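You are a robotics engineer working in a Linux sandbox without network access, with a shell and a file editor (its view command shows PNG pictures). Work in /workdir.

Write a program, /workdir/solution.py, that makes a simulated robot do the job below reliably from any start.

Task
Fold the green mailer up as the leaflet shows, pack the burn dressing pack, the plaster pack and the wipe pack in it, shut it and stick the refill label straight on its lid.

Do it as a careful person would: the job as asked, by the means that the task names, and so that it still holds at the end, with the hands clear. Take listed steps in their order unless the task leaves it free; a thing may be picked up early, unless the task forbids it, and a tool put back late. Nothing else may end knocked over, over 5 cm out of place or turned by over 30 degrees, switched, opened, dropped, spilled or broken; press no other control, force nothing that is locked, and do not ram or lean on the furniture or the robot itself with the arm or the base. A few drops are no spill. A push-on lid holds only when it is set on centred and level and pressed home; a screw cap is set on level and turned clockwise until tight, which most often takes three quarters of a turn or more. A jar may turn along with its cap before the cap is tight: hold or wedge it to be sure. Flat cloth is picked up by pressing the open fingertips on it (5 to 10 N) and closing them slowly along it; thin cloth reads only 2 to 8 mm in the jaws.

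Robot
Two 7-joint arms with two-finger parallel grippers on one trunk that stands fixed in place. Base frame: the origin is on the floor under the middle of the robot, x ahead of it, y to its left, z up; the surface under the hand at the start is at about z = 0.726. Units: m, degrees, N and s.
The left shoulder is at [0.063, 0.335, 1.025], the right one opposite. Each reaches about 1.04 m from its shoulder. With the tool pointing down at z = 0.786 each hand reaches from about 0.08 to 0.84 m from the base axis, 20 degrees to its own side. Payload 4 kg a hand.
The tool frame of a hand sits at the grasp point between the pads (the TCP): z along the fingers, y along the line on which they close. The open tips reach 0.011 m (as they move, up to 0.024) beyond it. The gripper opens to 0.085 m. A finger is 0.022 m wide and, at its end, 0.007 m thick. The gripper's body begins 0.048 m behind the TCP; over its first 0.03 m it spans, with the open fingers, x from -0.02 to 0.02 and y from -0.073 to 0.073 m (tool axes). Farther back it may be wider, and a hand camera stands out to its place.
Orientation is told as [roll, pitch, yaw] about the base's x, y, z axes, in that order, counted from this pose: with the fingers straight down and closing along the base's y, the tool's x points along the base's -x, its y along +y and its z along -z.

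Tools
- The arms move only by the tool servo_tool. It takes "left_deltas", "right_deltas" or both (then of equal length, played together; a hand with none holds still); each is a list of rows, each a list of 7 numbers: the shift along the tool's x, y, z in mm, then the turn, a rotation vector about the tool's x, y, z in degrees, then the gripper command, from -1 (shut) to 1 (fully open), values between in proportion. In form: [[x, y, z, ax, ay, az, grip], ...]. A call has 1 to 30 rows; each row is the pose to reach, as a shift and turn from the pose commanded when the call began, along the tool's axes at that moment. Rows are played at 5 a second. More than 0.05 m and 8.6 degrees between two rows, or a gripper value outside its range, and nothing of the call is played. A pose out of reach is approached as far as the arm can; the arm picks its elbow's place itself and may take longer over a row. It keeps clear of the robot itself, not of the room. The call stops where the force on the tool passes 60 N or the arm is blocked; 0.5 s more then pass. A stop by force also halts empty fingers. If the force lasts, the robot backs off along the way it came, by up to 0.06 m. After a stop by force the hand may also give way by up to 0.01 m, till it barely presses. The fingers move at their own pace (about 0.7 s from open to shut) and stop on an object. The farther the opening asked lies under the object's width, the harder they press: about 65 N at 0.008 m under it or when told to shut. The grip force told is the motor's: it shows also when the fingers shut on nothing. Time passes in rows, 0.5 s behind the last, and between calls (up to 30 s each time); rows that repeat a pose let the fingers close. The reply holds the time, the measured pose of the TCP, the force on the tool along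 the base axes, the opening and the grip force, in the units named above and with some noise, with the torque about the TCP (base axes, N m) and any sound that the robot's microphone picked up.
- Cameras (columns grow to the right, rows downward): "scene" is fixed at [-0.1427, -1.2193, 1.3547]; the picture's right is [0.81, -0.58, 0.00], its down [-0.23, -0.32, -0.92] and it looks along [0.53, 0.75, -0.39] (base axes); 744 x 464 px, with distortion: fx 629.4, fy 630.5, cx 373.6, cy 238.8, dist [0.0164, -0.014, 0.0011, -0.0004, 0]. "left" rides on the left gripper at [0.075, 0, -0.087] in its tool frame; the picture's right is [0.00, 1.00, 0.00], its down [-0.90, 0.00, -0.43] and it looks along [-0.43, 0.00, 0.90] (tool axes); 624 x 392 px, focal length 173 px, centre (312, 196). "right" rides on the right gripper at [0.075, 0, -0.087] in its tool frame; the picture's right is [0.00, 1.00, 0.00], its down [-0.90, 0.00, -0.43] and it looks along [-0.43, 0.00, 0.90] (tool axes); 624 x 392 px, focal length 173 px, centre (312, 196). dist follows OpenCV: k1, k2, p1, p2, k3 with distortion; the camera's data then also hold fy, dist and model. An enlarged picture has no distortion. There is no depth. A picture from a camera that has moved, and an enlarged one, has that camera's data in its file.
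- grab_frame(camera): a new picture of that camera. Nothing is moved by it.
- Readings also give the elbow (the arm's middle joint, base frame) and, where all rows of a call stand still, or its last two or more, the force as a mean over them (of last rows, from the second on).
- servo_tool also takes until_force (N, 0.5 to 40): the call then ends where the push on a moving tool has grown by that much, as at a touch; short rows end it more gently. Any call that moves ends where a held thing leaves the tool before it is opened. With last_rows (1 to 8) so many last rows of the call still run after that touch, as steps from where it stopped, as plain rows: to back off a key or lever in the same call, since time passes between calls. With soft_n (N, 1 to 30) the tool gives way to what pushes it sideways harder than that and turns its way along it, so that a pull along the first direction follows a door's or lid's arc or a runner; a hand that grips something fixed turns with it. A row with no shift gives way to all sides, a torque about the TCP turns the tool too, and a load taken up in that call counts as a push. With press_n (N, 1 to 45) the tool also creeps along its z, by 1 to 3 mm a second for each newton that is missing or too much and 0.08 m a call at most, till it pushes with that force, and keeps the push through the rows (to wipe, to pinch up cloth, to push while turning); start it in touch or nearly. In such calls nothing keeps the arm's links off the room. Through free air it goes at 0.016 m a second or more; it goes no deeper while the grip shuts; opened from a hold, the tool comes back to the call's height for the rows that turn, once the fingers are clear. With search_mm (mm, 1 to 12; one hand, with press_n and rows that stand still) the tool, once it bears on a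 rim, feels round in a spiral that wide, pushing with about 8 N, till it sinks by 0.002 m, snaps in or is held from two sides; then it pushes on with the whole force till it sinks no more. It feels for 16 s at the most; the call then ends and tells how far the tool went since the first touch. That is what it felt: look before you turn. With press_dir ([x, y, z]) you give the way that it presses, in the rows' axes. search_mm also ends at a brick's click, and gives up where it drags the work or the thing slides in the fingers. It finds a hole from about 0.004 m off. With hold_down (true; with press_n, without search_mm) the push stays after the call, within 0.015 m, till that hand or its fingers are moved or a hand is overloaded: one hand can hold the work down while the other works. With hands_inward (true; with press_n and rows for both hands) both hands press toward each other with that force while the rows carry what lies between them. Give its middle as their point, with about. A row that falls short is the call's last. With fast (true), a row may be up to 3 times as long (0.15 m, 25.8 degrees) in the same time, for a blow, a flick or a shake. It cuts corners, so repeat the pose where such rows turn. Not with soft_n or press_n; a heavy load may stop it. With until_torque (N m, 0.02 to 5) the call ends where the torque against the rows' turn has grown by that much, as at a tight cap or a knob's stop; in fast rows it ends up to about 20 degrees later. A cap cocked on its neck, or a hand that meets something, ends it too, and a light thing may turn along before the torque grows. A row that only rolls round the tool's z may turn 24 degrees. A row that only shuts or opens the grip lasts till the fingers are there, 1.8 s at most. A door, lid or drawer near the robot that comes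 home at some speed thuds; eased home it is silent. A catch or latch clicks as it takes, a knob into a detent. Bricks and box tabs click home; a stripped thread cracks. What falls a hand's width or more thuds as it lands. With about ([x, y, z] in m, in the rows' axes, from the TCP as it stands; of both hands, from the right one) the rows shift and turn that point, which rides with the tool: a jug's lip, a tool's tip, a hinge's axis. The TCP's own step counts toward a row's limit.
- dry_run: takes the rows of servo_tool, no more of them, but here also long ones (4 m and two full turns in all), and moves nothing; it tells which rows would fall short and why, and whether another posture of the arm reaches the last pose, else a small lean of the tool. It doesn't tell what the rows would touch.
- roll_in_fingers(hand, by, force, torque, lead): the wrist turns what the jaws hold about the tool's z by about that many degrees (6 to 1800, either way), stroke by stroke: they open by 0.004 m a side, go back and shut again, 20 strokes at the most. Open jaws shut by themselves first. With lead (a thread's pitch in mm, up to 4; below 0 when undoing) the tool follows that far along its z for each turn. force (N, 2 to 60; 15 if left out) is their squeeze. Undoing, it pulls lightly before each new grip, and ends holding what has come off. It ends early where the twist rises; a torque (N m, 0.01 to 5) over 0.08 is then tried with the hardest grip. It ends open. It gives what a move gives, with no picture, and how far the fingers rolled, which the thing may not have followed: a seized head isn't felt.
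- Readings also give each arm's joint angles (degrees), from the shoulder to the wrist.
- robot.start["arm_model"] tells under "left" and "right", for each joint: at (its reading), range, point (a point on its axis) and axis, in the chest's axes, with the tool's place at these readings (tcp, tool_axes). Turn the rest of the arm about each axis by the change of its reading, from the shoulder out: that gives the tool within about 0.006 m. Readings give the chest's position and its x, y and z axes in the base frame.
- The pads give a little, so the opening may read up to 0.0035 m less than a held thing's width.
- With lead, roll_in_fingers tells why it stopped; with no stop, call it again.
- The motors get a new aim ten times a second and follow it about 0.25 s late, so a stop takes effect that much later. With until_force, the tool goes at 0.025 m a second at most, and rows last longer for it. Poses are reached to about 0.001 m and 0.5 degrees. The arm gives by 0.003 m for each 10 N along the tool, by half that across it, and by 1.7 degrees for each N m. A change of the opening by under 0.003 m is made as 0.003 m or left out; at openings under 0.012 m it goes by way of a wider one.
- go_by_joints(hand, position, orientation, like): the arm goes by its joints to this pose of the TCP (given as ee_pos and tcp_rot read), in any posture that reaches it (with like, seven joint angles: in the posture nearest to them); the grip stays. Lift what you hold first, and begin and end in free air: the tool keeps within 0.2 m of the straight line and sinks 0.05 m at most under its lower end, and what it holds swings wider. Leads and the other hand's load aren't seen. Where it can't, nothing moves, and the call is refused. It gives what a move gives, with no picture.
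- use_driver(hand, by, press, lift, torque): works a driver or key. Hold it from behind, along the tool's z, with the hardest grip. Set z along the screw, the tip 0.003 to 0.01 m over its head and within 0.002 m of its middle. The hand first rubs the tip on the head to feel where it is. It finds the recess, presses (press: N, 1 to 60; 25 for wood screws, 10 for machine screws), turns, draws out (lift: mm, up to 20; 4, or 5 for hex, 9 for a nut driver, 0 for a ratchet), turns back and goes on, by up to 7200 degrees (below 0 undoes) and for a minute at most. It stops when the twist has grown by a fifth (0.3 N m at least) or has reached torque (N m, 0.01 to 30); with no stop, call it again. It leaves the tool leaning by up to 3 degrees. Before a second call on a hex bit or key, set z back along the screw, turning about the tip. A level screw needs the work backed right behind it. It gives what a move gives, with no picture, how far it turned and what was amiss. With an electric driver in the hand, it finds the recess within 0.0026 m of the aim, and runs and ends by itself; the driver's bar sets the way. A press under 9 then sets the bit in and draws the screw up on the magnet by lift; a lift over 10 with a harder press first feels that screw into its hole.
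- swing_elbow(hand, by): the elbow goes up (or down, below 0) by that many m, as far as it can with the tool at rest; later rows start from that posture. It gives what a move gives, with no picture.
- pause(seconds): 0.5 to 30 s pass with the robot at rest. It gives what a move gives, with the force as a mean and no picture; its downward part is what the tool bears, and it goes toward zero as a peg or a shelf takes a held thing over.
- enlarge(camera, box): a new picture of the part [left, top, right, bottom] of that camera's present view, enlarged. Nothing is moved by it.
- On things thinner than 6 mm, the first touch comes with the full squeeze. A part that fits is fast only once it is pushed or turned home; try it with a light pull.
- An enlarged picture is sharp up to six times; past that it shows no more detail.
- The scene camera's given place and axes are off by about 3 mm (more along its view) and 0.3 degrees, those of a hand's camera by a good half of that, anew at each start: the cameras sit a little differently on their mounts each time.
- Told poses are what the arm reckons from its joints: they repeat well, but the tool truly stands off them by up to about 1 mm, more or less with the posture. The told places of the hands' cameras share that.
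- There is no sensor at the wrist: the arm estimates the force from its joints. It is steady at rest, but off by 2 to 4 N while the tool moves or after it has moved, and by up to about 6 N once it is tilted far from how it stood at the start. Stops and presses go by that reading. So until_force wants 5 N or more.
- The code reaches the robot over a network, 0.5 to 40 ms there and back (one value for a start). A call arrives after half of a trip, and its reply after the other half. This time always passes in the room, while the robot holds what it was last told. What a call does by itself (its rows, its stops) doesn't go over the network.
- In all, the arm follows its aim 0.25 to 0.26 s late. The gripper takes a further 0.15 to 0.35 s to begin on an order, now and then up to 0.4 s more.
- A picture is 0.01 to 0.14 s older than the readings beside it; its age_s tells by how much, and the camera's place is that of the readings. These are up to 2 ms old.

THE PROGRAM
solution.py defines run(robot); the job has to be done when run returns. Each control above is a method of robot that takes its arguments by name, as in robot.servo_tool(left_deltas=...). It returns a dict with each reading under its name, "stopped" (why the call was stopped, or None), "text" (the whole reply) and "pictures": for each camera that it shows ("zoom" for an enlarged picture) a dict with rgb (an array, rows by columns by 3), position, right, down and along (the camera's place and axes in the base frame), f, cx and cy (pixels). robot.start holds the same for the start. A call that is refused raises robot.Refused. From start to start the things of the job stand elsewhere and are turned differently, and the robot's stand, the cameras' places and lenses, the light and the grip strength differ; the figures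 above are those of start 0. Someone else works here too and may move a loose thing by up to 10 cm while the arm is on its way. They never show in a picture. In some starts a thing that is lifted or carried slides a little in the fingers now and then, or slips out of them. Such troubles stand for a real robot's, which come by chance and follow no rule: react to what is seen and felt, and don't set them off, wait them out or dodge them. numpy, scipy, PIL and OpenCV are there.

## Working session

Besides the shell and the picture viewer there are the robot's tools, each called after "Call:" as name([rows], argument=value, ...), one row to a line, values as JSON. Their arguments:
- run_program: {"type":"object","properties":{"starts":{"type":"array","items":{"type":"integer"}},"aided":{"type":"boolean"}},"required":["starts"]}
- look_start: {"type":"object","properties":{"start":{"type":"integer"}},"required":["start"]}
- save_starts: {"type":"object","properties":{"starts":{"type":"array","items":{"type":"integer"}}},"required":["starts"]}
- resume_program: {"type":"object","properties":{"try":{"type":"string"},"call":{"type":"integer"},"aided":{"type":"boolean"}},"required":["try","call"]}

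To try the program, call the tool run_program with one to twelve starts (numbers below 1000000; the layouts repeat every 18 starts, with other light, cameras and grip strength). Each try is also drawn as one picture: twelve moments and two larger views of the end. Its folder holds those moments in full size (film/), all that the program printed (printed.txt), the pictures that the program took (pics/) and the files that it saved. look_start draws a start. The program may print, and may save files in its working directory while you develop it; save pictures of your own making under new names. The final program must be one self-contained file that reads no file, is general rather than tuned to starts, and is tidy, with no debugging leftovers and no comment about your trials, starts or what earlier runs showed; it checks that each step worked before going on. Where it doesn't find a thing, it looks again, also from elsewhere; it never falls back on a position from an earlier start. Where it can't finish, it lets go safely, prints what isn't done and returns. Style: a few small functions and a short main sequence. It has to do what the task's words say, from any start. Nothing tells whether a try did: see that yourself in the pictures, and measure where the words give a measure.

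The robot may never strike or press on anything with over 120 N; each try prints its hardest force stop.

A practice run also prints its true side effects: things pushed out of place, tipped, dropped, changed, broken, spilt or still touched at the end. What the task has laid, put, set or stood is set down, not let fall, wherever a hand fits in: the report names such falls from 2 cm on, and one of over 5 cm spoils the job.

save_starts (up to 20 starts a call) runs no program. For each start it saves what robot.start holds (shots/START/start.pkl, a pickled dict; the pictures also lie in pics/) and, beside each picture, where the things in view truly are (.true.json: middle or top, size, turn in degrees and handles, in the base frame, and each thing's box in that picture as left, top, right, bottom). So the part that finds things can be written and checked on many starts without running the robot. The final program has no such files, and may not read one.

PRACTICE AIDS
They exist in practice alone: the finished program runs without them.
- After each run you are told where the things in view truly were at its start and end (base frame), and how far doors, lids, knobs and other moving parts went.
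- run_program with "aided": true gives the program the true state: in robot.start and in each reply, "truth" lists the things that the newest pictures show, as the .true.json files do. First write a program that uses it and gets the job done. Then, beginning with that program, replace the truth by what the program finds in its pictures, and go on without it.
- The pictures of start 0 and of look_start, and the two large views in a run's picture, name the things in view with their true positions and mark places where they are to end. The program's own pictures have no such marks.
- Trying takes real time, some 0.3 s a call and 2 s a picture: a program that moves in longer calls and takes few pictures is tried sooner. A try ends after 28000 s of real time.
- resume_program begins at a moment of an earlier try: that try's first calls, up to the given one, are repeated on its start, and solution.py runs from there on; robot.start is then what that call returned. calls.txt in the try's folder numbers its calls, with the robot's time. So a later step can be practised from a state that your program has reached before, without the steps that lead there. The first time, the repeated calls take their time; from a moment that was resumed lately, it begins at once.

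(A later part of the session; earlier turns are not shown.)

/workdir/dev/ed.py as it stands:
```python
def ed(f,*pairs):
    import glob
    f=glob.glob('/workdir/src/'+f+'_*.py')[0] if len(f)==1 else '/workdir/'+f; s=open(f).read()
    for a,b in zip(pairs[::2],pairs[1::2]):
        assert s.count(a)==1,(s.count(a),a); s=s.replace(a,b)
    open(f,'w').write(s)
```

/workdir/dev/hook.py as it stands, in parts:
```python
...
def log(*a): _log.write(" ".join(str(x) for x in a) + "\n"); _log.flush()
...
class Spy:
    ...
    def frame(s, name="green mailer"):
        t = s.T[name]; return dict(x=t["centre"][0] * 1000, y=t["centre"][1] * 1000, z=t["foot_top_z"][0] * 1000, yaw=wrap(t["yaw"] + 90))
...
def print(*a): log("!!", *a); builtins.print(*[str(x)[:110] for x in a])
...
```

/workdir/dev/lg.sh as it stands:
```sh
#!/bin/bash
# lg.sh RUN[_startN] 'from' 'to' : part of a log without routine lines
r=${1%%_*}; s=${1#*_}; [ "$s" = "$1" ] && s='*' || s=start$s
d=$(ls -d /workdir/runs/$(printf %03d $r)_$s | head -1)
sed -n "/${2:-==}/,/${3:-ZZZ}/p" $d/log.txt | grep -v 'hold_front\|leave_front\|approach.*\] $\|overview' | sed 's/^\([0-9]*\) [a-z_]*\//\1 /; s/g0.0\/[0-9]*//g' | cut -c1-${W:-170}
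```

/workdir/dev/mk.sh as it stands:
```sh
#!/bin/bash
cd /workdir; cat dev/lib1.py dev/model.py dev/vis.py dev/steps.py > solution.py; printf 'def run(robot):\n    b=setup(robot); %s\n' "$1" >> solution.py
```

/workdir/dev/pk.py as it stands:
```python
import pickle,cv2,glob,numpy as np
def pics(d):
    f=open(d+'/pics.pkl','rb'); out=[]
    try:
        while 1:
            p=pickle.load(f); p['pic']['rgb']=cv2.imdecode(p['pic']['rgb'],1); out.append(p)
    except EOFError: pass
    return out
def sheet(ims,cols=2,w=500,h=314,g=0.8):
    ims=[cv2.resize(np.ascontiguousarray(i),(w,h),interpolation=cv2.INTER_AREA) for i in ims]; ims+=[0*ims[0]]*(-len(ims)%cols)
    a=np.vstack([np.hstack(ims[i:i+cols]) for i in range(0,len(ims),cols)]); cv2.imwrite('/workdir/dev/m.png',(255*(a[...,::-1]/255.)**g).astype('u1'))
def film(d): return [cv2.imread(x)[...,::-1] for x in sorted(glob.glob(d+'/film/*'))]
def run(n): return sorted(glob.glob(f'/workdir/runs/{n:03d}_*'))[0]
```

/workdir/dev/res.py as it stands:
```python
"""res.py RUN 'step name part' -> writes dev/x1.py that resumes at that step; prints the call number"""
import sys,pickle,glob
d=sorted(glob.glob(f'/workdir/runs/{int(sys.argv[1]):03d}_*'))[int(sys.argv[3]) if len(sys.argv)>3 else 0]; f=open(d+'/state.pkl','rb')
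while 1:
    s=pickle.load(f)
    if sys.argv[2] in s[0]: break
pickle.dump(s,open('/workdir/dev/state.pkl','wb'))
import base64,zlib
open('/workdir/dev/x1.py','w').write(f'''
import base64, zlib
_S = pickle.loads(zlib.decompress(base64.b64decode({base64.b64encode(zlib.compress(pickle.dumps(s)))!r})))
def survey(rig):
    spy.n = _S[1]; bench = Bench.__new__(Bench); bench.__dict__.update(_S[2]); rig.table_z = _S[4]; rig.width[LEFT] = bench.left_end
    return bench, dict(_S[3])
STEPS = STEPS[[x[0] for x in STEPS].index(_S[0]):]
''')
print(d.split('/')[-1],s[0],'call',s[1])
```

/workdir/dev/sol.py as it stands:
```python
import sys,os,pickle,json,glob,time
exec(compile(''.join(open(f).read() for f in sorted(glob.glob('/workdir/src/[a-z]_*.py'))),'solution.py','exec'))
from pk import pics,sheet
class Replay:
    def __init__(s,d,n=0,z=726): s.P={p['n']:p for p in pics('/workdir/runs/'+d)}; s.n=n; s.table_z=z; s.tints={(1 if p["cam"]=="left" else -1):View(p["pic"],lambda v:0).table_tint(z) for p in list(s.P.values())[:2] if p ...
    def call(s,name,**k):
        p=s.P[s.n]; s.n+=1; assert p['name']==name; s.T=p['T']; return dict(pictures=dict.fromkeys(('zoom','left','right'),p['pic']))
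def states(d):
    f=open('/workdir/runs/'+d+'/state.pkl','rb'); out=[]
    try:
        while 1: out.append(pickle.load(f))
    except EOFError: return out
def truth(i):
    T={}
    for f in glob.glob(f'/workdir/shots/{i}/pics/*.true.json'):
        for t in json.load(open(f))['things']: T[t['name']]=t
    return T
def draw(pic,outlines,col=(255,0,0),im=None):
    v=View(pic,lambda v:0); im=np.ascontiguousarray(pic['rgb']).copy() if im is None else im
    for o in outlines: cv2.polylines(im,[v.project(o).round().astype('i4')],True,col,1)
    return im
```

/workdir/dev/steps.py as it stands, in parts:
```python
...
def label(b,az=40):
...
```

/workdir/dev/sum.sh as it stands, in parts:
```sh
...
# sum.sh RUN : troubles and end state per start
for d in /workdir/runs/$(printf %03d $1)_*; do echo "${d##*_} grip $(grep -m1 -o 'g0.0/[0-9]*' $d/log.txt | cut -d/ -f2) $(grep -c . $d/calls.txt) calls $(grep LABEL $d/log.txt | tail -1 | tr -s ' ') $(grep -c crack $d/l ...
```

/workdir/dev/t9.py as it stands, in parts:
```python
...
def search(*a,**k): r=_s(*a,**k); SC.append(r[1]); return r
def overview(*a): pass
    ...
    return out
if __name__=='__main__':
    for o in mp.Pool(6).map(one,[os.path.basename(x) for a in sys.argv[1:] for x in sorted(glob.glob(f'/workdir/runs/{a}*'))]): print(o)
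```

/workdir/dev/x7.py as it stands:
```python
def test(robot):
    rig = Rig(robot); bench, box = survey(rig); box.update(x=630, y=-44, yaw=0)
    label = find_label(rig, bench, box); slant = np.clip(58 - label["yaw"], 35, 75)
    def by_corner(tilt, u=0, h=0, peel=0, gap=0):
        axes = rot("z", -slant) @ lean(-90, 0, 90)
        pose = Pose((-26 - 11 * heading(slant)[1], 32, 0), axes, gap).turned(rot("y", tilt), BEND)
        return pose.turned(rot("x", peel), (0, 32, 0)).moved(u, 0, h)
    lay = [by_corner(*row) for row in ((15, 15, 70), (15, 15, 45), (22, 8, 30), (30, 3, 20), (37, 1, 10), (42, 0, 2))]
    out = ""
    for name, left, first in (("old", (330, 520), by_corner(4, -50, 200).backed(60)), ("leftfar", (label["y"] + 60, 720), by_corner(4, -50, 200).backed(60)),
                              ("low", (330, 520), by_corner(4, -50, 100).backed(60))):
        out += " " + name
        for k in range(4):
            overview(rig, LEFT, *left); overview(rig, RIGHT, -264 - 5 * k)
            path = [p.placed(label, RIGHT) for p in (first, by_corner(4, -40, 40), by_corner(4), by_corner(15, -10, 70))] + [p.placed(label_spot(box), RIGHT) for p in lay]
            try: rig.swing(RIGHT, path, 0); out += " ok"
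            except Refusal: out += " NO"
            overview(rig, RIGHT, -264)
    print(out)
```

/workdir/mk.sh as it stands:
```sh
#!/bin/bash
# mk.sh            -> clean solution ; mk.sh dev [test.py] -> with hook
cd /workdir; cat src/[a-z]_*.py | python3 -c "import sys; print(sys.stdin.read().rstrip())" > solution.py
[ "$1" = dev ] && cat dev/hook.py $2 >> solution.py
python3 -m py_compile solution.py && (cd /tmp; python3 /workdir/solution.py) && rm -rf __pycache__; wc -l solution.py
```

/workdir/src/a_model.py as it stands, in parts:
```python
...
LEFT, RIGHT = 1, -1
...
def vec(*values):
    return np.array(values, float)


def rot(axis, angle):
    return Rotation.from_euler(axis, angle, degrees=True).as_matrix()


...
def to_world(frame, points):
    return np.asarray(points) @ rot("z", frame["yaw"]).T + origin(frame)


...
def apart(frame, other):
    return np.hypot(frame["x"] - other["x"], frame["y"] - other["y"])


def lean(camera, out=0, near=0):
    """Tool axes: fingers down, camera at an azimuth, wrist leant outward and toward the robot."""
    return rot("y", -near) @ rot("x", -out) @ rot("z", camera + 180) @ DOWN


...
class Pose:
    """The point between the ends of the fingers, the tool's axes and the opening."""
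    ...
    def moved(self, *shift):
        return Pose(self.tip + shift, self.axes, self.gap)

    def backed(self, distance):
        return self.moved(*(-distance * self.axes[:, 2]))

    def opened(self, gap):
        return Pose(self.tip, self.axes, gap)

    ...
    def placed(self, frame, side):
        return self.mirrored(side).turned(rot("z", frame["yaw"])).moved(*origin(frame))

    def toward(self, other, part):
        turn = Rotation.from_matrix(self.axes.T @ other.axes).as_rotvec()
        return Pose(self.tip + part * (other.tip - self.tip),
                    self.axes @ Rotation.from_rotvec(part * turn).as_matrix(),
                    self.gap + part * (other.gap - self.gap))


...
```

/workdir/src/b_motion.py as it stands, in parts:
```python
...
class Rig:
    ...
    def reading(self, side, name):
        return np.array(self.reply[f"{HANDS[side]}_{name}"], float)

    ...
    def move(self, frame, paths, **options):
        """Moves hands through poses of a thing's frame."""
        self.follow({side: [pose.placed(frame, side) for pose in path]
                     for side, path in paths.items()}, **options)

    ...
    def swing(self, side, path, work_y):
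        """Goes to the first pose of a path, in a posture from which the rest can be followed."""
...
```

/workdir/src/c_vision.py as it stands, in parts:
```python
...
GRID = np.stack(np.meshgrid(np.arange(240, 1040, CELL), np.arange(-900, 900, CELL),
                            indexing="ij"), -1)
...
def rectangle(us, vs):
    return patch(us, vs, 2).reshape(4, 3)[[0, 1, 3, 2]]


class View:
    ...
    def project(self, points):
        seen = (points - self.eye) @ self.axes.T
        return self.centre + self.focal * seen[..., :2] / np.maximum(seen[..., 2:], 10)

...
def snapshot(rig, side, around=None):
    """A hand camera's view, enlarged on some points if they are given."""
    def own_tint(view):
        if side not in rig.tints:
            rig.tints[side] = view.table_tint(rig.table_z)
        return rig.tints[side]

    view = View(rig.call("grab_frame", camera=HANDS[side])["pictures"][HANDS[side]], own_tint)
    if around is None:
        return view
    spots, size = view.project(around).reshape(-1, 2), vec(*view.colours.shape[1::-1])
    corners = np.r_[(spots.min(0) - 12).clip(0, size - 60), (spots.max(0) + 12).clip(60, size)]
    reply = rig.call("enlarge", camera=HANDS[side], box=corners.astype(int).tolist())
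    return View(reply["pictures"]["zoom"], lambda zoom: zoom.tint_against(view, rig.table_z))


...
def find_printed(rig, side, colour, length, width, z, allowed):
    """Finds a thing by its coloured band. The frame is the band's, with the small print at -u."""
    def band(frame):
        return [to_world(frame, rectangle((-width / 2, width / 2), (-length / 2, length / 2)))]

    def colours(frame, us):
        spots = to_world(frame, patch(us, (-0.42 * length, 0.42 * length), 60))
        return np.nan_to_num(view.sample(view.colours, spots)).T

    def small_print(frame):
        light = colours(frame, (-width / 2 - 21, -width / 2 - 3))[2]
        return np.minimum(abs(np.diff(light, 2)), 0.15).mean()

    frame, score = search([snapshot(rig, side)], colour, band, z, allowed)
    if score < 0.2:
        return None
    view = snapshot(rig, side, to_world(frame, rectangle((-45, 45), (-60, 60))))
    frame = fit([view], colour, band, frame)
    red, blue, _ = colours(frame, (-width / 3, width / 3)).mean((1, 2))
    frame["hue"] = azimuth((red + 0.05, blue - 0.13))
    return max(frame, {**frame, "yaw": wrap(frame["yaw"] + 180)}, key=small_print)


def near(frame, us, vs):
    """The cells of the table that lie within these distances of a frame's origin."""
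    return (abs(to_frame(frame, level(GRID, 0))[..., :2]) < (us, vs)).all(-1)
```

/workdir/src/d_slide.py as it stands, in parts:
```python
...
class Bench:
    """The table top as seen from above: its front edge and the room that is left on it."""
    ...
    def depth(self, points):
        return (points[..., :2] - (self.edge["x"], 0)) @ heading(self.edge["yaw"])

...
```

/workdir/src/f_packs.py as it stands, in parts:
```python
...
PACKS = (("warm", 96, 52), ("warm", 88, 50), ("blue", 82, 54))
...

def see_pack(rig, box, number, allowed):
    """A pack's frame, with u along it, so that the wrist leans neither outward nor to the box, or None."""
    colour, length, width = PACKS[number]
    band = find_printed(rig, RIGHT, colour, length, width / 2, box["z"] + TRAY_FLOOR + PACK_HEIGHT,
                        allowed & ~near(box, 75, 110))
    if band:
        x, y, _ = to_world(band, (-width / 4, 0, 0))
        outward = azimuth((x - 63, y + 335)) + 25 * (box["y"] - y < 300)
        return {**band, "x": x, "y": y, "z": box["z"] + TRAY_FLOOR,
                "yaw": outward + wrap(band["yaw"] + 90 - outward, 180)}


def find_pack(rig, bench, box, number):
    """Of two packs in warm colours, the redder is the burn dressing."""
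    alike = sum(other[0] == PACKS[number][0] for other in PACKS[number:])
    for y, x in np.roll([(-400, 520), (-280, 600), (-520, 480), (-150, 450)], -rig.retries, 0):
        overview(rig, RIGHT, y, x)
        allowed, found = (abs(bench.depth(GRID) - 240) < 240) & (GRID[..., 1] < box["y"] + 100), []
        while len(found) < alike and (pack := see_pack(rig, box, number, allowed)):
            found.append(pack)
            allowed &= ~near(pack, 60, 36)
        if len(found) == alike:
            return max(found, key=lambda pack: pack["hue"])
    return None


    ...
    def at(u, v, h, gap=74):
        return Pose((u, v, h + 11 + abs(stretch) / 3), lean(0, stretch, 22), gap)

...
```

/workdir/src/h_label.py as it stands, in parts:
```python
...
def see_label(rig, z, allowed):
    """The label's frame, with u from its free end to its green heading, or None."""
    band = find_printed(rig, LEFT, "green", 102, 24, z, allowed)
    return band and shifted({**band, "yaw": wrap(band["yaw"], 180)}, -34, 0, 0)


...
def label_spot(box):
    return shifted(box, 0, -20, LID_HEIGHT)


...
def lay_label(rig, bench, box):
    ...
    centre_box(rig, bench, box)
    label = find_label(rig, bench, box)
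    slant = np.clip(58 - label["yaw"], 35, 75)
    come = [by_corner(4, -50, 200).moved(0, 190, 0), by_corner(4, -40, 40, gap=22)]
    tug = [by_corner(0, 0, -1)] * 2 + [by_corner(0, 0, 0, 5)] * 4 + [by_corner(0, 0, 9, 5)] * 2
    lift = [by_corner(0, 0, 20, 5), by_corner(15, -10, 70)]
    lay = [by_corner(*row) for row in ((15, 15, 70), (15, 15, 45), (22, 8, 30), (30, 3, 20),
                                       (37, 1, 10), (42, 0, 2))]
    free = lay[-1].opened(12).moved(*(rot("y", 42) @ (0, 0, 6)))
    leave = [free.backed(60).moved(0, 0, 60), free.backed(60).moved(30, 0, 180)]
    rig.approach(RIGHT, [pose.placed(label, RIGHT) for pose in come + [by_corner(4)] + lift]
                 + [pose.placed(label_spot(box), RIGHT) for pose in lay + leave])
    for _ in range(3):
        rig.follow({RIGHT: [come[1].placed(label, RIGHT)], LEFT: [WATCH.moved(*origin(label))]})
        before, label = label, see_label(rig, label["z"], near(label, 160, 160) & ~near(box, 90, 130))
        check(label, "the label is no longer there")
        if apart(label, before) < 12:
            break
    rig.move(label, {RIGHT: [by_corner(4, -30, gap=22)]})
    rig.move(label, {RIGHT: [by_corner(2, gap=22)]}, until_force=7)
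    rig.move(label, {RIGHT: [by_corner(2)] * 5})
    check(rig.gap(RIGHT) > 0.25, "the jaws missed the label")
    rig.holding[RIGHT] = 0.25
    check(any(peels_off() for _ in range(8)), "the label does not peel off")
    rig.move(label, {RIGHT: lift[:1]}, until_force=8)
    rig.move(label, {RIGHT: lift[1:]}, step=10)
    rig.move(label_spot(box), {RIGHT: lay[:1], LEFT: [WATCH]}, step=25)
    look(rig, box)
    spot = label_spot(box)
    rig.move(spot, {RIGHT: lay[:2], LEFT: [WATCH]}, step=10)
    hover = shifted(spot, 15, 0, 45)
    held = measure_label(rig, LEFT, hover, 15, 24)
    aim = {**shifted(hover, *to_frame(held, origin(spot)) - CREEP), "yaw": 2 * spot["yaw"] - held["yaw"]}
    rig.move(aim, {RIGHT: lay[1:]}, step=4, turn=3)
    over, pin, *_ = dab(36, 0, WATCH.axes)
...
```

Call:
run_program(starts=[60], aided=true)

```text
start 60: the program ran to its end; ended at 268 s after 95 calls; force stops 0; side effects: none; picture: runs/078_start60/film.png
truly, at the start (base frame, m): green mailer middle [0.567, 0.004, 0.727], turned -95.0 degrees; burn dressing pack middle [0.613, -0.396, 0.738], turned -113.0 degrees; green mailer inside top [0.571, 0.003, 0.729], turned -95.0 degrees; plaster pack middle [0.536, -0.364, 0.738], turned -115.0 degrees; wipe pack middle [0.691, -0.429, 0.738], turned -111.0 degrees; refill label middle [0.54, 0.365, 0.801], turned -94.0 degrees; refill tray middle [0.613, -0.396, 0.733], turned -113.0 degrees; green mailer right inner wall middle [0.548, -0.204, 0.727], turned to 0.0 degrees (shut 90.0, open 0.0); green mailer left front ear middle [0.483, 0.134, 0.727], turned to -0.0 degrees (shut 90.0, open 0.0); green mailer front wall middle [0.471, 0.012, 0.727], turned to 0.0 degrees (shut 90.0, open 0.0);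 green mailer right wall top middle [0.551, -0.166, 0.727], turned to 0.0 degrees (shut 90.0, open 0.0); green mailer left outer wall middle [0.578, 0.136, 0.727], turned to 0.0 degrees (shut 90.0, open 0.0); green mailer left wall top middle [0.582, 0.174, 0.727], turned to 0.0 degrees (shut 90.0, open 0.0); green mailer right outer wall middle [0.555, -0.129, 0.727], turned to 0.0 degrees (shut 90.0, open 0.0); green mailer left inner wall middle [0.585, 0.211, 0.727], turned to 0.0 degrees (shut 90.0, open 0.0); green mailer right front ear middle [0.461, -0.11, 0.727], turned to -0.0 degrees (shut 90.0, open 0.0)
truly, at the end (base frame, m): green mailer middle [0.567, 0.004, 0.727], turned -95.0 degrees; burn dressing pack middle [0.613, -0.396, 0.738], turned -113.0 degrees; green mailer inside top [0.571, 0.003, 0.729], turned -95.0 degrees; plaster pack middle [0.536, -0.364, 0.738], turned -115.0 degrees; wipe pack middle [0.691, -0.429, 0.738], turned -111.0 degrees; refill label middle [0.54, 0.365, 0.801], turned -94.0 degrees; label feeder middle [0.577, 0.362, 0.763], turned -94.0 degrees; green mailer right inner wall middle [0.548, -0.204, 0.727], turned to 0.0 degrees (shut 90.0, open 0.0); green mailer right wall top middle [0.551, -0.166, 0.727], turned to 0.0 degrees (shut 90.0, open 0.0); green mailer left inner wall middle [0.585, 0.211, 0.727], turned to 0.0 degrees (shut 90.0, open 0.0); green mailer right outer wall middle [0.555, -0.129, 0.727], turned to 0.0 degrees (shut 90.0, open 0.0); refill tray middle [0.613, -0.396, 0.733], turned -113.0 degrees; green mailer right front ear middle [0.461, -0.11, 0.727], turned to -0.0 degrees (shut 90.0, open 0.0); green mailer left wall top middle [0.582, 0.174, 0.727], turned to 0.0 degrees (shut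 90.0, open 0.0); green mailer right back ear middle [0.65, -0.127, 0.727], turned to 0.0 degrees (shut 90.0, open 0.0); green mailer left front ear middle [0.483, 0.134, 0.727], turned to -0.0 degrees (shut 90.0, open 0.0)
truly, parts that move: green mailer right inner wall turns from 90 (shut) to 0 (open) degrees: 0 at the start, 0 to 0 on the way, 0 at the end; green mailer left front ear turns from 90 (shut) to 0 (open) degrees: -0 at the start, -0 to -0 on the way, -0 at the end; green mailer front wall turns from 90 (shut) to 0 (open) degrees: 0 at the start, 0 to 0 on the way, 0 at the end; green mailer right wall top turns from 90 (shut) to 0 (open) degrees: 0 at the start, 0 to 0 on the way, 0 at the end; green mailer left outer wall turns from 90 (shut) to 0 (open) degrees: 0 at the start, 0 to 0 on the way, 0 at the end; green mailer left wall top turns from 90 (shut) to 0 (open) degrees: 0 at the start, 0 to 0 on the way, 0 at the end; green mailer right outer wall turns from 90 (shut) to 0 (open) degrees: 0 at the start, 0 to 0 on the way, 0 at the end; green mailer left inner wall turns from 90 (shut) to 0 (open) degrees: 0 at the start, 0 to 0 on the way, 0 at the end
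 old ok ok ok ok leftfar ok ok ok ok low ok ok ok ok
```

```bash
cd /workdir && grep -h 'test/swing' runs/078_start60/log.txt | sed -n '1p;5p;9p' | cut -c1-130; sed -n '/== lay/,$p' runs/077_start60/log.txt | grep 'swing\|==' | sed 's/g0.0\/[0-9]*//g; s/ box.*//' | cut -c1-110 | head -32; python3 dev/res.py 77 'lay the label' 3
```

```text
16 test/swing:378 t36 R[-82,43,277]F[-3,2,-1]g0.0/47 q[-16,52,-42,131,-129,58,-76] box[567,4,-5,0] 
44 test/swing:378 t118 R[-82,43,277]F[-4,-1,0]g0.0/48 q[-16,53,-43,131,-128,57,-76] box[567,4,-5,0] 
72 test/swing:378 t200 R[-82,43,178]F[-3,0,2]g0.0/47 q[-13,70,-35,128,-124,64,-64] box[567,4,-5,0] 
== lay the label on the lid after call 373
374 approach/swing:378 t836 L[-18,233,309]F[0,0,0] q[39,12,45,101,-37,59,-67]
375 approach/swing:378 t841 R[-21,-228,310]F[-2,0,-2] q[-60,48,-100,96,-139,-66,55]
384 approach/swing:378 t856 L[-108,374,349]F[0,-1,0] q[29,9,36,90,-7,68,7]
389 approach/swing:378 REFUSED it found no way there; nothing moved
390 approach/swing:378 t862 R[-148,-286,400]F[0,-1,-1] q[-61,31,-102,85,-140,-88,144]
391 approach/swing:378 REFUSED it found no way there; nothing moved
392 approach/swing:378 t864 R[-108,-219,349]F[0,-1,1] q[-42,34,-91,87,-135,-83,133]
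394 approach/swing:378 t868 L[-108,222,350]F[0,1,0] q[44,13,28,85,-2,69,-16]
== lay the label on the lid after call 399
400 approach/swing:378 t873 L[-28,293,349]F[-1,-1,1] q[26,21,24,74,-8,72,-2]
405 approach/swing:378 t882 R[-208,337,278]F[-3,1,-1] q[28,61,-51,117,-2,-75,129]
417 approach/swing:378 t905 R[-108,-219,350]F[1,1,0]g41.6/0 q[-42,38,-96,87,-131,-86,130]
419 approach/swing:378 t910 L[-108,221,350]F[0,1,-2] q[35,12,16,85,2,69,-20]
== lay the label on the lid after call 424
425 approach/swing:378 t915 L[-148,464,350]F[-1,-1,0] q[8,4,26,95,-7,67,19]
430 approach/swing:378 REFUSED it found no way there; nothing moved
431 approach/swing:378 t918 R[-148,-287,399]F[-1,2,0] q[-61,31,-102,86,-140,-88,143]
432 approach/swing:378 t926 R[-208,334,279]F[-4,-1,-2] q[27,61,-52,118,-2,-75,130]
444 approach/swing:378 t949 R[-108,-218,349]F[0,2,-3]g41.6/0 q[-1,10,-13,88,6,67,-13]
446 approach/swing:378 t954 L[-107,222,349]F[-1,2,0] q[35,12,17,85,1,69,-19]
== lay the label on the lid after call 451
452 approach/swing:378 t959 L[-108,374,349]F[0,-2,0] q[22,8,26,90,-5,67,5]
457 approach/swing:378 REFUSED it found no way there; nothing moved
458 approach/swing:378 t962 R[-149,-286,400]F[1,2,-2] q[-9,3,-9,87,1,75,0]
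459 approach/swing:378 REFUSED it found no way there; nothing moved
460 approach/swing:378 t963 R[-108,-217,350]F[-2,-1,-1] q[-1,10,-13,88,6,68,-14]
462 approach/swing:378 t966 L[-108,221,349]F[0,2,1] q[36,13,19,85,1,69,-19]
== lay the label on the lid after call 467
468 approach/swing:378 t971 L[-28,294,349]F[-1,-1,2] q[23,21,20,74,-6,72,-4]
473 approach/swing:378 REFUSED it found no way there; nothing moved
474 approach/swing:378 t974 R[-148,-287,399]F[1,1,-3] q[-9,3,-9,87,0,75,0]
077_start60 lay the label on the lid call 373
```

```bash
cd /workdir && python3 - <<'E'
s=open('dev/x7.py').read()
s=s[:s.index('    out = ""')]+'''    free = lay[-1].opened(12).moved(*(rot("y", 42) @ (0, 0, 6)))
    lay += [free.backed(60).moved(0, 0, 60), free.backed(60).moved(30, 0, 180)]
    out = ""; old = by_corner(4, -50, 200).backed(60)
    for name, left, first, via in (("old", (330, 520), old, 0), ("leftfar", (label["y"] + 60, 720), old, 0),
                              ("straight", (330, 520), old, 1), ("half", (330, 520), old, 2), ("axes", (330, 520), old, 3)):
        out += " " + name
        for k in range(6):
            overview(rig, LEFT, *left); overview(rig, RIGHT, -264 - 5 * k)
            path = [p.placed(label, RIGHT) for p in (first, by_corner(4, -40, 40), by_corner(4), by_corner(15, -10, 70))] + [p.placed(label_spot(box), RIGHT) for p in lay]
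            try:
                if via == 1: rig.swing(RIGHT, [Pose((720, -200, rig.table_z + 450), lean(0, 0, 70))], 0)
                if via == 2: rig.swing(RIGHT, [rig.aim[RIGHT].toward(path[0], .5).moved(120, 0, 60)] + path, 0)
                if via == 3: rig.swing(RIGHT, [Pose((440, -280, rig.table_z + 450), path[0].axes).backed(-300)] + path, 0)
                out += " ."
                rig.swing(RIGHT, path, 0); out += "ok%d" % rig.reading(RIGHT, "joint angles")[5]
            except Refusal: out += "NO"
            with contextlib.suppress(Trouble): overview(rig, RIGHT, -264)
        log(out)
'''
open('dev/x7.py','w').write(s)
E
./mk.sh dev dev/x7.py
```

```text
1478 solution.py
```

Call:
run_program(starts=[60], aided=true)

```text
start 60: the program ran to its end; ended at 695 s after 238 calls; force stops 0; side effects: none; picture: runs/079_start60/film.png
truly, at the start (base frame, m): green mailer middle [0.567, 0.004, 0.727], turned -95.0 degrees; burn dressing pack middle [0.613, -0.396, 0.738], turned -113.0 degrees; green mailer inside top [0.571, 0.003, 0.729], turned -95.0 degrees; plaster pack middle [0.536, -0.364, 0.738], turned -115.0 degrees; wipe pack middle [0.691, -0.429, 0.738], turned -111.0 degrees; refill label middle [0.54, 0.365, 0.801], turned -94.0 degrees; refill tray middle [0.613, -0.396, 0.733], turned -113.0 degrees; green mailer right inner wall middle [0.548, -0.204, 0.727], turned to 0.0 degrees (shut 90.0, open 0.0); green mailer left front ear middle [0.483, 0.134, 0.727], turned to -0.0 degrees (shut 90.0, open 0.0); green mailer front wall middle [0.471, 0.012, 0.727], turned to 0.0 degrees (shut 90.0, open 0.0); green mailer right wall top middle [0.551, -0.166, 0.727], turned to 0.0 degrees (shut 90.0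, open 0.0); green mailer left outer wall middle [0.578, 0.136, 0.727], turned to 0.0 degrees (shut 90.0, open 0.0); green mailer left wall top middle [0.582, 0.174, 0.727], turned to 0.0 degrees (shut 90.0, open 0.0); green mailer right outer wall middle [0.555, -0.129, 0.727], turned to 0.0 degrees (shut 90.0, open 0.0); green mailer left inner wall middle [0.585, 0.211, 0.727], turned to 0.0 degrees (shut 90.0, open 0.0); green mailer right front ear middle [0.461, -0.11, 0.727], turned to -0.0 degrees (shut 90.0, open 0.0)
truly, at the end (base frame, m): green mailer middle [0.567, 0.004, 0.727], turned -95.0 degrees; burn dressing pack middle [0.613, -0.396, 0.738], turned -113.0 degrees; green mailer inside top [0.571, 0.003, 0.729], turned -95.0 degrees; plaster pack middle [0.536, -0.364, 0.738], turned -115.0 degrees; wipe pack middle [0.691, -0.429, 0.738], turned -111.0 degrees; refill label middle [0.54, 0.365, 0.801], turned -94.0 degrees; label feeder middle [0.577, 0.362, 0.763], turned -94.0 degrees; green mailer right inner wall middle [0.548, -0.204, 0.727], turned to 0.0 degrees (shut 90.0, open 0.0); green mailer right wall top middle [0.551, -0.166, 0.727], turned to 0.0 degrees (shut 90.0, open 0.0); green mailer left inner wall middle [0.585, 0.211, 0.727], turned to 0.0 degrees (shut 90.0, open 0.0); green mailer right outer wall middle [0.555, -0.129, 0.727], turned to 0.0 degrees (shut 90.0, open 0.0); green mailer right front ear middle [0.461, -0.11, 0.727], turned to -0.0 degrees (shut 90.0, open 0.0); refill tray middle [0.613, -0.396, 0.733], turned -113.0 degrees; green mailer left wall top middle [0.582, 0.174, 0.727], turned to 0.0 degrees (shut 90.0, open 0.0); green mailer right back ear middle [0.65, -0.127, 0.727], turned to 0.0 degrees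 (shut 90.0, open 0.0); green mailer left front ear middle [0.483, 0.134, 0.727], turned to -0.0 degrees (shut 90.0, open 0.0)
truly, parts that move: green mailer right inner wall turns from 90 (shut) to 0 (open) degrees: 0 at the start, 0 to 0 on the way, 0 at the end; green mailer left front ear turns from 90 (shut) to 0 (open) degrees: -0 at the start, -0 to -0 on the way, -0 at the end; green mailer front wall turns from 90 (shut) to 0 (open) degrees: 0 at the start, 0 to 0 on the way, 0 at the end; green mailer right wall top turns from 90 (shut) to 0 (open) degrees: 0 at the start, 0 to 0 on the way, 0 at the end; green mailer left outer wall turns from 90 (shut) to 0 (open) degrees: 0 at the start, 0 to 0 on the way, 0 at the end; green mailer left wall top turns from 90 (shut) to 0 (open) degrees: 0 at the start, 0 to 0 on the way, 0 at the end; green mailer right outer wall turns from 90 (shut) to 0 (open) degrees: 0 at the start, 0 to 0 on the way, 0 at the end; green mailer left inner wall turns from 90 (shut) to 0 (open) degrees: 0 at the start, 0 to 0 on the way, 0 at the end
```

```bash
cd /workdir && grep '^ old\|Error\|Refusal' runs/079_start60/log.txt | tail -3
```

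```text
 old .ok-78 .ok-78 .ok-78 .ok-78 .ok-78 .ok-78 leftfar .ok-78 .ok-78 .ok-78 .ok-77 .ok-78 .ok-78 straight .ok-78 .ok-78 .ok-78 .ok-78 .ok-77 .ok-78
 old .ok-78 .ok-78 .ok-78 .ok-78 .ok-78 .ok-78 leftfar .ok-78 .ok-78 .ok-78 .ok-77 .ok-78 .ok-78 straight .ok-78 .ok-78 .ok-78 .ok-78 .ok-77 .ok-78 half .ok-78 .ok-77 .ok-77 .ok-78 .ok-79 .ok-79
 old .ok-78 .ok-78 .ok-78 .ok-78 .ok-78 .ok-78 leftfar .ok-78 .ok-78 .ok-78 .ok-77 .ok-78 .ok-78 straight .ok-78 .ok-78 .ok-78 .ok-78 .ok-77 .ok-78 half .ok-78 .ok-77 .ok-77 .ok-78 .ok-79 .ok-79 axes .ok-78 .ok-78 .ok-78 .ok-78NO .ok-78
```

```bash
cd /workdir && python3 - <<'E'
import sys; sys.path.insert(0,'/workdir/dev')
from ed import ed
ed('h','by_corner(4, -50, 200).moved(0, 190, 0)','by_corner(4, -50, 200).backed(60)')
E
cd dev; cat > t10.py <<'E'
"""margin of the small print cue on packs"""
import sol
from sol import *
import multiprocessing as mp
src=open('/workdir/src/c_vision.py').read()
exec(src.replace('    return max(frame, {**frame, "yaw"','    M.append(sorted(small_print(f) for f in (frame,{**frame,"yaw":frame["yaw"]+180}))+[score,frame["hue"]])\n    return max(frame, {**frame, "yaw"'),sol.__dict__); M=sol.M=[]
NAMES=['burn dressing pack','plaster pack','wipe pack']
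def one(d):
    R=Replay(d); S=states(d); out=d[-2:]
    for n,p in R.P.items():
        if 'see_pack' in p['who'] and p['name']=='grab_frame' and R.P.get(n+2,{}).get('name')=='enlarge' and not('find_pack' in p['who'] and n-1 in R.P and 'find_pack' in R.P[n-1]['who']):
            s=[s for s in S if s[1]<n][-1]; k=[x in s[0] for x in NAMES].index(True); R.n=n; R.table_z=s[4]; t=p['T'][NAMES[k]]; c=dict(x=t['centre'][0]*1000,y=t['centre'][1]*1000,z=0,yaw=t['yaw'])
            f=sol.see_pack(R,dict(s[3],y=500),k,near(c,70,45)); a,b,sc,h=M[-1]; out+=f" |{apart(f,c):2.0f} {b/a:4.1f} {sc:.1f} {h:3.0f}"
    return out
if __name__=='__main__':
    for o in mp.Pool(6).map(one,[os.path.basename(x) for a in sys.argv[1:] for x in sorted(glob.glob(f'/workdir/runs/{a}*'))]): print(o)
E
python3 t10.py 076 077
```

```text
18 | 2  3.4 0.8   6 | 2  3.8 0.6   5 | 3  5.2 0.8 -41 | 2  5.2 0.7 -44 | 2  4.8 0.9 144 | 2  4.2 0.8 140
24 | 2  2.9 0.8  15 | 1  2.4 0.9  13 | 1  3.8 0.9 -27 | 1  3.6 0.9 -30 | 2  4.0 0.8 135 | 0  2.6 0.7 139
35 | 1  3.8 0.9  -9 | 2  2.4 0.8  -8 | 0  4.4 0.7 -47 | 1  3.8 0.6 -48 | 1  4.1 1.0 132 | 2  2.9 0.7 122
37 | 2  2.1 0.6  -6 | 1  2.7 0.6  -7 | 2  3.9 0.6 -47 | 1  4.4 0.5 -55 | 2  3.3 0.7 143 | 2  2.8 0.6 144
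38 | 4  4.1 0.9   6 | 2  4.5 0.8   5 | 4  7.5 0.6 -20 | 3  6.3 0.7 -37 | 4  4.8 0.8 139 | 2  3.9 0.7 136
39 | 1  3.1 0.7  -1 | 1  2.2 0.8  -6 | 0  3.4 0.7 -43 | 1  3.3 0.7 -48 | 2  4.2 0.7 126 | 2  3.3 0.7 133
40 | 2  2.8 0.8  -1 | 4  2.7 0.7   2 | 3  3.3 0.8 -50 | 4  3.3 0.6 -48 | 4  3.7 0.7 150 | 4  2.9 0.6 145
41 | 3 10.4 0.8  13 | 1  2.5 0.9   4 | 2  2.3 0.9 -40 | 1  3.4 0.8 -42 | 3  2.8 0.9 119 | 1  2.6 0.9 130 | 2  3.0 0.9 119 | 1  2.6 0.9 130
43
48 | 5  2.4 0.8  12 | 2  3.5 0.6  13 | 7  3.5 0.8 -31 | 2  4.6 0.6 -24 | 3  4.2 0.5 114 | 3  4.1 0.5 114 | 3  4.3 0.5 114 | 3  4.3 0.5 114 | 3  4.3 0.5 114
49 | 4  4.7 0.7  11 | 3  3.8 0.8  11 | 3  5.7 0.8 -22 | 2  4.8 0.8 -44 | 5  5.6 0.6 133 | 3  5.1 0.7 147
50 | 5  3.8 0.8   5 | 3  3.6 0.7   4 | 5  6.1 0.5 -30 | 3  4.7 0.6 -39 | 5  4.7 0.7 147 | 3  4.2 0.4 140
54 | 3  3.7 0.8   2 | 2  4.5 0.6   1 | 0  7.3 0.8 -42 | 3  7.4 0.6 -42 | 3  6.0 0.7 147 | 2  5.1 0.6 148
57 | 1  3.1 0.6  -3 | 2  2.1 0.8 -15 | 1  3.5 0.7 -50 | 2  2.7 0.7 -55 | 2  4.1 0.8 120 | 2  2.8 0.8 128
59 | 2  3.4 0.8  -9 | 1  4.9 0.8 -23 | 2  3.5 0.8 -53 | 1  7.5 0.7 -55 | 2  5.2 0.7 107 | 1  4.6 0.6 118
60 | 2  3.3 0.8   6 | 2  3.1 0.8   2 | 2  4.2 0.8 -40 | 2  4.2 0.8 -43 | 2  4.1 0.7 130 | 2  3.4 0.6 133
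61 | 4  3.6 0.9  12 | 2  2.9 0.8  12 | 3  4.3 0.9 -35 | 2  3.5 0.7 -24 | 3  4.6 0.9 149 | 1  3.5 0.6 137
63 | 0  4.4 0.7  -9 | 2  4.6 0.7  -8 | 1  4.4 0.5 -10 | 2  4.0 0.4 -51 | 1  5.4 0.4 -53 | 1  5.8 0.2 120 | 1  5.7 0.7 124
64 | 0  2.0 0.7 -25 | 1  4.6 0.9 -34 | 1  5.4 0.6 -34 | 1  5.6 0.3 -62 | 1  8.4 0.3 -66 | 0  5.9 0.8 124 | 1  6.1 0.6 127
65 | 1  2.2 0.6  -0 | 1  3.0 0.7 -13 | 2  4.5 0.8 -58 | 2  4.1 0.7 -57 | 1  4.7 0.9 125 | 0  3.0 0.7 123
66 | 4  1.7 0.9 -17 | 3  2.8 0.8 -17 | 4  2.6 0.9 -57 | 3  3.9 0.8 -55 | 3  3.0 0.6 103 | 3  3.2 0.7 117
67 | 4  3.2 0.5  -2 | 3  2.2 0.6  -4 | 3  3.3 0.5 -38 | 2  3.3 0.6 -49 | 5  3.0 0.4 129 | 3  3.2 0.6 138
69 | 2  4.1 0.9 -30 | 1  2.8 0.8 -28 | 2  4.4 0.6 -56 | 1  3.8 0.7 -59 | 2  5.2 0.9 119 | 1  3.1 0.7 112
70 | 3  4.6 1.0  -2 | 2  2.8 1.0  -2 | 4  5.1 0.8 -38 | 3  3.4 0.7 -42 | 3  5.1 0.9 142 | 2  3.2 0.9 135
```

```bash
cd /workdir/dev; cat > t11.py <<'E'
"""true and best false colour scores"""
from sol import *
import multiprocessing as mp
NAMES=['burn dressing pack','plaster pack','wipe pack']
def one(d):
    R=Replay(d); S=states(d); out=d[-2:]
    for n,p in R.P.items():
        if 'find_printed' in p['who'] and p['name']=='grab_frame' and not(n-1 in R.P and R.P[n-1]['who'][:4]==p['who'][:4]):
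            s=[s for s in S if s[1]<n][-1]; R.n=n; z=R.table_z=s[4]; b=Bench.__new__(Bench); b.__dict__.update(s[2]); v=snapshot(R,1 if p['cam']=='left' else -1)
            F=lambda name:dict(x=p['T'][name]['centre'][0]*1000,y=p['T'][name]['centre'][1]*1000,z=0,yaw=p['T'][name]['yaw']); box=dict(F('green mailer'),yaw=0)
            if 'label' in s[0]: col,l,w,z,names='green',102,24,z+75.5,['refill label']; al=(GRID[..., 1] > box["y"] + 130) & (abs(b.depth(GRID) - 200) < 220); me=near(F(names[0]),70,70); every=me
            else:
                k=[x in s[0] for x in NAMES].index(True); col,l,w=PACKS[k]; w/=2
                if 'see_pack' in p['who']:
                    z+=20; al=(abs(b.depth(GRID) - 240) < 240) & (GRID[..., 1] < box["y"] + 100)&~near(box,75,110); me=near(F(NAMES[k]),60,36); every=np.any([near(F(x),60,36) for x,c in zip(NAMES,PACKS) if c[0]==col],0)
                else: z+=3+16*(k+1); me=near(box,65,95); al=every=me
            band=lambda f:[to_world(f, rectangle((-w/2,w/2),(-l/2,l/2)))]
            out+=f"|{search([v],col,band,z,me)[1]*10:2.0f}"+(f"/{search([v],col,band,z,al&~every)[1]*10:2.0f}" if 'find_pack' in p['who'] or 'find_label' in p['who'] else '')
    return out
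if __name__=='__main__':
    for o in mp.Pool(8).map(one,[os.path.basename(x) for a in sys.argv[1:] for x in sorted(glob.glob(f'/workdir/runs/{a}*'))]): print(o)
E
python3 t11.py 076 077
```

```text
18| 8/-1| 6| 9| 8/-1| 7| 8| 9/-1| 8|10|10/-1|10
24| 8/-1| 9| 9| 9/-1| 9| 8| 8/-1| 7| 9| 9/ 0| 7
35| 9/-1| 8| 9| 7/-1| 6| 8|10/-1| 7|10| 9/-1| 9/-1| 8
37| 6/-1| 6| 8| 6/ 2| 5| 7| 7/-1| 6| 9|10/-1|10
38| 9/-1| 8| 9| 6/-0| 7| 9| 8/-1| 7| 9| 8/-0| 8
39| 7/-1| 8| 7| 7/-1| 7| 7| 7/-1| 7| 8
40| 8/-1| 7| 8| 8/-1| 6| 8| 7/-1| 6| 9| 9/-1| 8
41| 8/-1| 9|10| 9/-1| 8| 8| 9/-1| 9| 9/-1| 9|10| 9/ 0| 7
43
48| 8/-1| 6| 8| 8/-1| 6| 7| 5/-1| 6| 5/-1| 6| 5/-1| 6| 5/-1| 6| 5/-1| 6
49| 7/-1| 8| 9| 8/-1| 8| 9| 6/-1| 7| 9
50| 8/-1| 7| 8| 5/-1| 6| 7| 7/-1| 4| 7|10/ 0| 8
54| 8/ 0| 6| 9| 8/-1| 6| 7| 7/-1| 6| 9|10/-1| 9
57| 6/-1| 8| 8| 7/-1| 7| 7| 8/-1| 8| 9| 8/-1| 6
59| 8/-1| 8| 9| 8/-1| 7| 8| 7/-1| 6| 9|10/ 0| 8
60| 8/-1| 8| 9| 8/-1| 8| 8| 7/-1| 6| 9| 9/ 0| 9/-1| 7| 8/ 7| 7| 9/ 0| 9/-1
61| 9/-1| 8| 9| 9/-1| 7| 9| 9/-1| 6| 9| 9/-1| 7
63| 7/-1| 7/-1| 5| 7|-1/-1| 4/-1| 4| 6| 2/-1| 7| 9| 9/ 0| 9
64| 7/-1| 9/-1| 6| 8| 3/-1| 3| 5| 8/-1| 6| 9|10/-1| 9
65| 6/-1| 7| 9| 8/-1| 7| 8| 9/-1| 7| 9| 9/-1| 8
66| 9/-1| 8|10| 9/-1| 8| 9| 6/-1| 7|10| 8/-1| 7
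67| 5/-1| 6| 8| 5/-1| 6| 6| 4/-1| 6| 8|10/-0| 9
69| 9/-1| 8| 9| 6/-1| 7| 8| 9/-1| 7| 9|10/ 0| 8
70|10/-1|10| 9| 8/-1| 7| 8| 9/-1| 9| 9
```

```bash
cd /workdir/dev; cat > /tmp/a.py <<'E'
from sol import *
ims=[]
for d,name,col in (('077_start63','plaster pack','warm'),('077_start64','plaster pack','warm'),('077_start63','wipe pack','blue')):
    R=Replay(d); S=states(d); k=0
    for n,p in R.P.items():
        if 'see_pack' in p['who'] and p['name']=='grab_frame' and name in [s for s in S if s[1]<n][-1][0] and k<2:
            k+=1; R.n=n; v=snapshot(R,-1); c=v.project(vec(*p['T'][name]['centre'])*1000).astype(int); sl=np.s_[max(c[1]-40,0):c[1]+40,max(c[0]-50,0):c[0]+50]
            ims+=[p['pic']['rgb'][sl],np.dstack([(v.scores[col][sl]*127+128).astype('u1')]*3)]
            C=v.colours[sl].reshape(-1,3); key=C[:,0]-C[:,1] if col=='warm' else C[:,1]-C[:,0]
            print(d,name,R.tints[-1].round(2),'band',np.median(C[key>np.percentile(key,98)],0).round(2),'white',np.median(C[C[:,2]>np.percentile(C[:,2],80)],0).round(2))
sheet(ims,4,250,200,1)
E
python3 - < /tmp/a.py
```

```text
077_start63 plaster pack [ 0.07 -0.18  4.96] band [ 0.08 -0.01  0.09] white [-0.07  0.12  0.3 ]
077_start63 plaster pack [ 0.07 -0.18  4.96] band [ 0.18 -0.11  0.01] white [-0.07  0.12  0.33]
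077_start64 plaster pack [ 0.08 -0.06  5.04] band [ 0.22 -0.21  0.03] white [-0.1   0.1   0.22]
077_start64 plaster pack [ 0.08 -0.06  5.04] band [ 0.21 -0.21  0.05] white [-0.1   0.1   0.25]
077_start63 wipe pack [ 0.07 -0.18  4.96] band [-0.16  0.36  0.23] white [-0.08  0.12  0.47]
077_start63 wipe pack [ 0.07 -0.18  4.96] band [-0.17  0.36  0.02] white [-0.08  0.12  0.27]
```

View /workdir/dev/m.png

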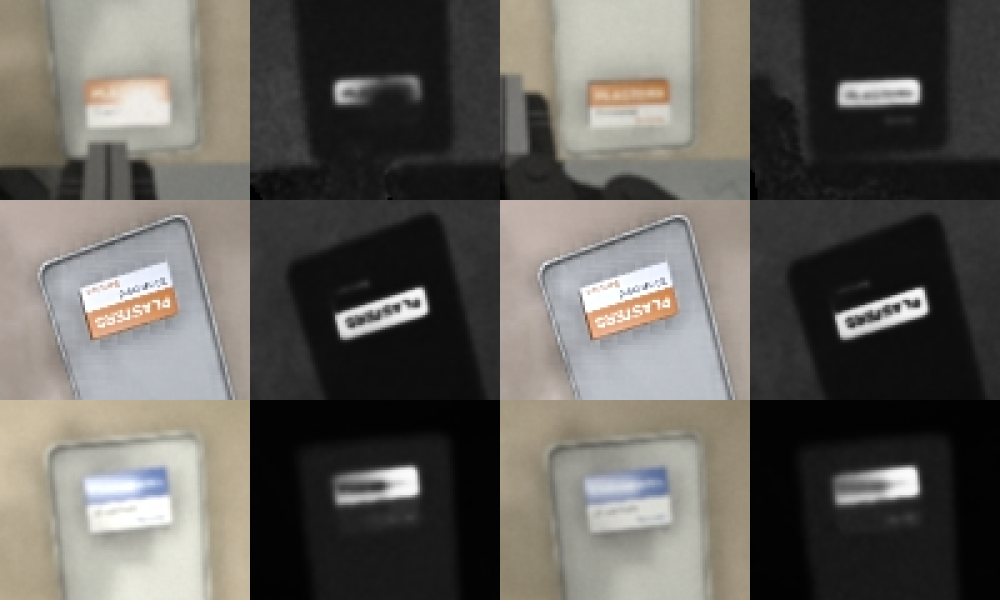

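```bash
cd /workdir && python3 - <<'E'
import sys; sys.path.insert(0,'/workdir/dev')
from ed import ed
ed('c','cv2.filter2D(plan, -1, stamp / stamp.sum(), borderType=cv2.BORDER_CONSTANT)','cv2.filter2D(plan + 1, -1, stamp / stamp.sum(), borderType=cv2.BORDER_CONSTANT) - 1','if score < 0.2:','if score < 0.1:')
ed('f','[at(-20, 0, 80)]','[at(-20 - 12 * rig.retries, 0, 80)]','rig.move(box, {RIGHT: [above]})','rig.move(box, {RIGHT: [above.moved(0, 15 * rig.retries, 0)]})')
E
ls runs/076_start41; W=230 dev/lg.sh 76_41 '== pack the wipe' '== fold the lid' | grep 'wipe\|!!' | head -14; ./mk.sh; (cd dev; python3 fake.py 4 | tail -2); ./mk.sh dev
```

```text
calls.txt
film
film.png
log.txt
pics
pics.pkl
printed.txt
solution.py
state.pkl
== pack the wipe pack after call 291
305 jaws:336 t693 R[-62,-416,10]F[-1,-1,2]g54.1/0 box[625,-44,0,0]  wipe[562,-459,737,112,0]
312 stack:1050 t704 R[-63,-414,99]F[-1,-1,1]g52.8/0 box[625,-44,0,0]  wipe[562,-458,737,111,0]
!! Trying to pack the wipe pack: the hold slipped.
== pack the wipe pack after call 323
337 jaws:336 t736 R[-64,-416,10]F[0,-2,0]g54.1/2 box[625,-44,0,0]  wipe[561,-459,737,111,0]
344 stack:1050 t747 R[-64,-414,100]F[0,-2,-2]g54.1/2 box[625,-44,0,0]  wipe[560,-456,827,111,0]
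345 stack:1051 t749 R[-43,-192,96]F[-1,-2,0]g54.1/2 box[625,-44,0,0]  wipe[581,-237,823,-180,0]
350 stack:1053 t754 R[2,-1,90]F[-1,-2,-1]g54.1/2 box[625,-44,0,0]  wipe[625,-46,818,-180,0]
351 stack:1054 t756 R[2,-2,52]F[0,0,2]g54.1/2 box[625,-44,0,0]  wipe[625,-46,779,-180,0]
352 stack:1055 t757 R[2,-1,44]F[-2,-2,2]g54.1/2 box[625,-44,0,0]  wipe[625,-46,771,-180,0]
353 jaws:336 t758 R[1,-1,47]F[-2,-2,2]g66.8/0 box[625,-44,0,0]  wipe[625,-46,768,-180,0]
1370 solution.py
4 [(502, -117), (537, -117), (541, -120), (520, -212), (630, -44), (555, -44)] 518.4399999999987 
1452 solution.py
```

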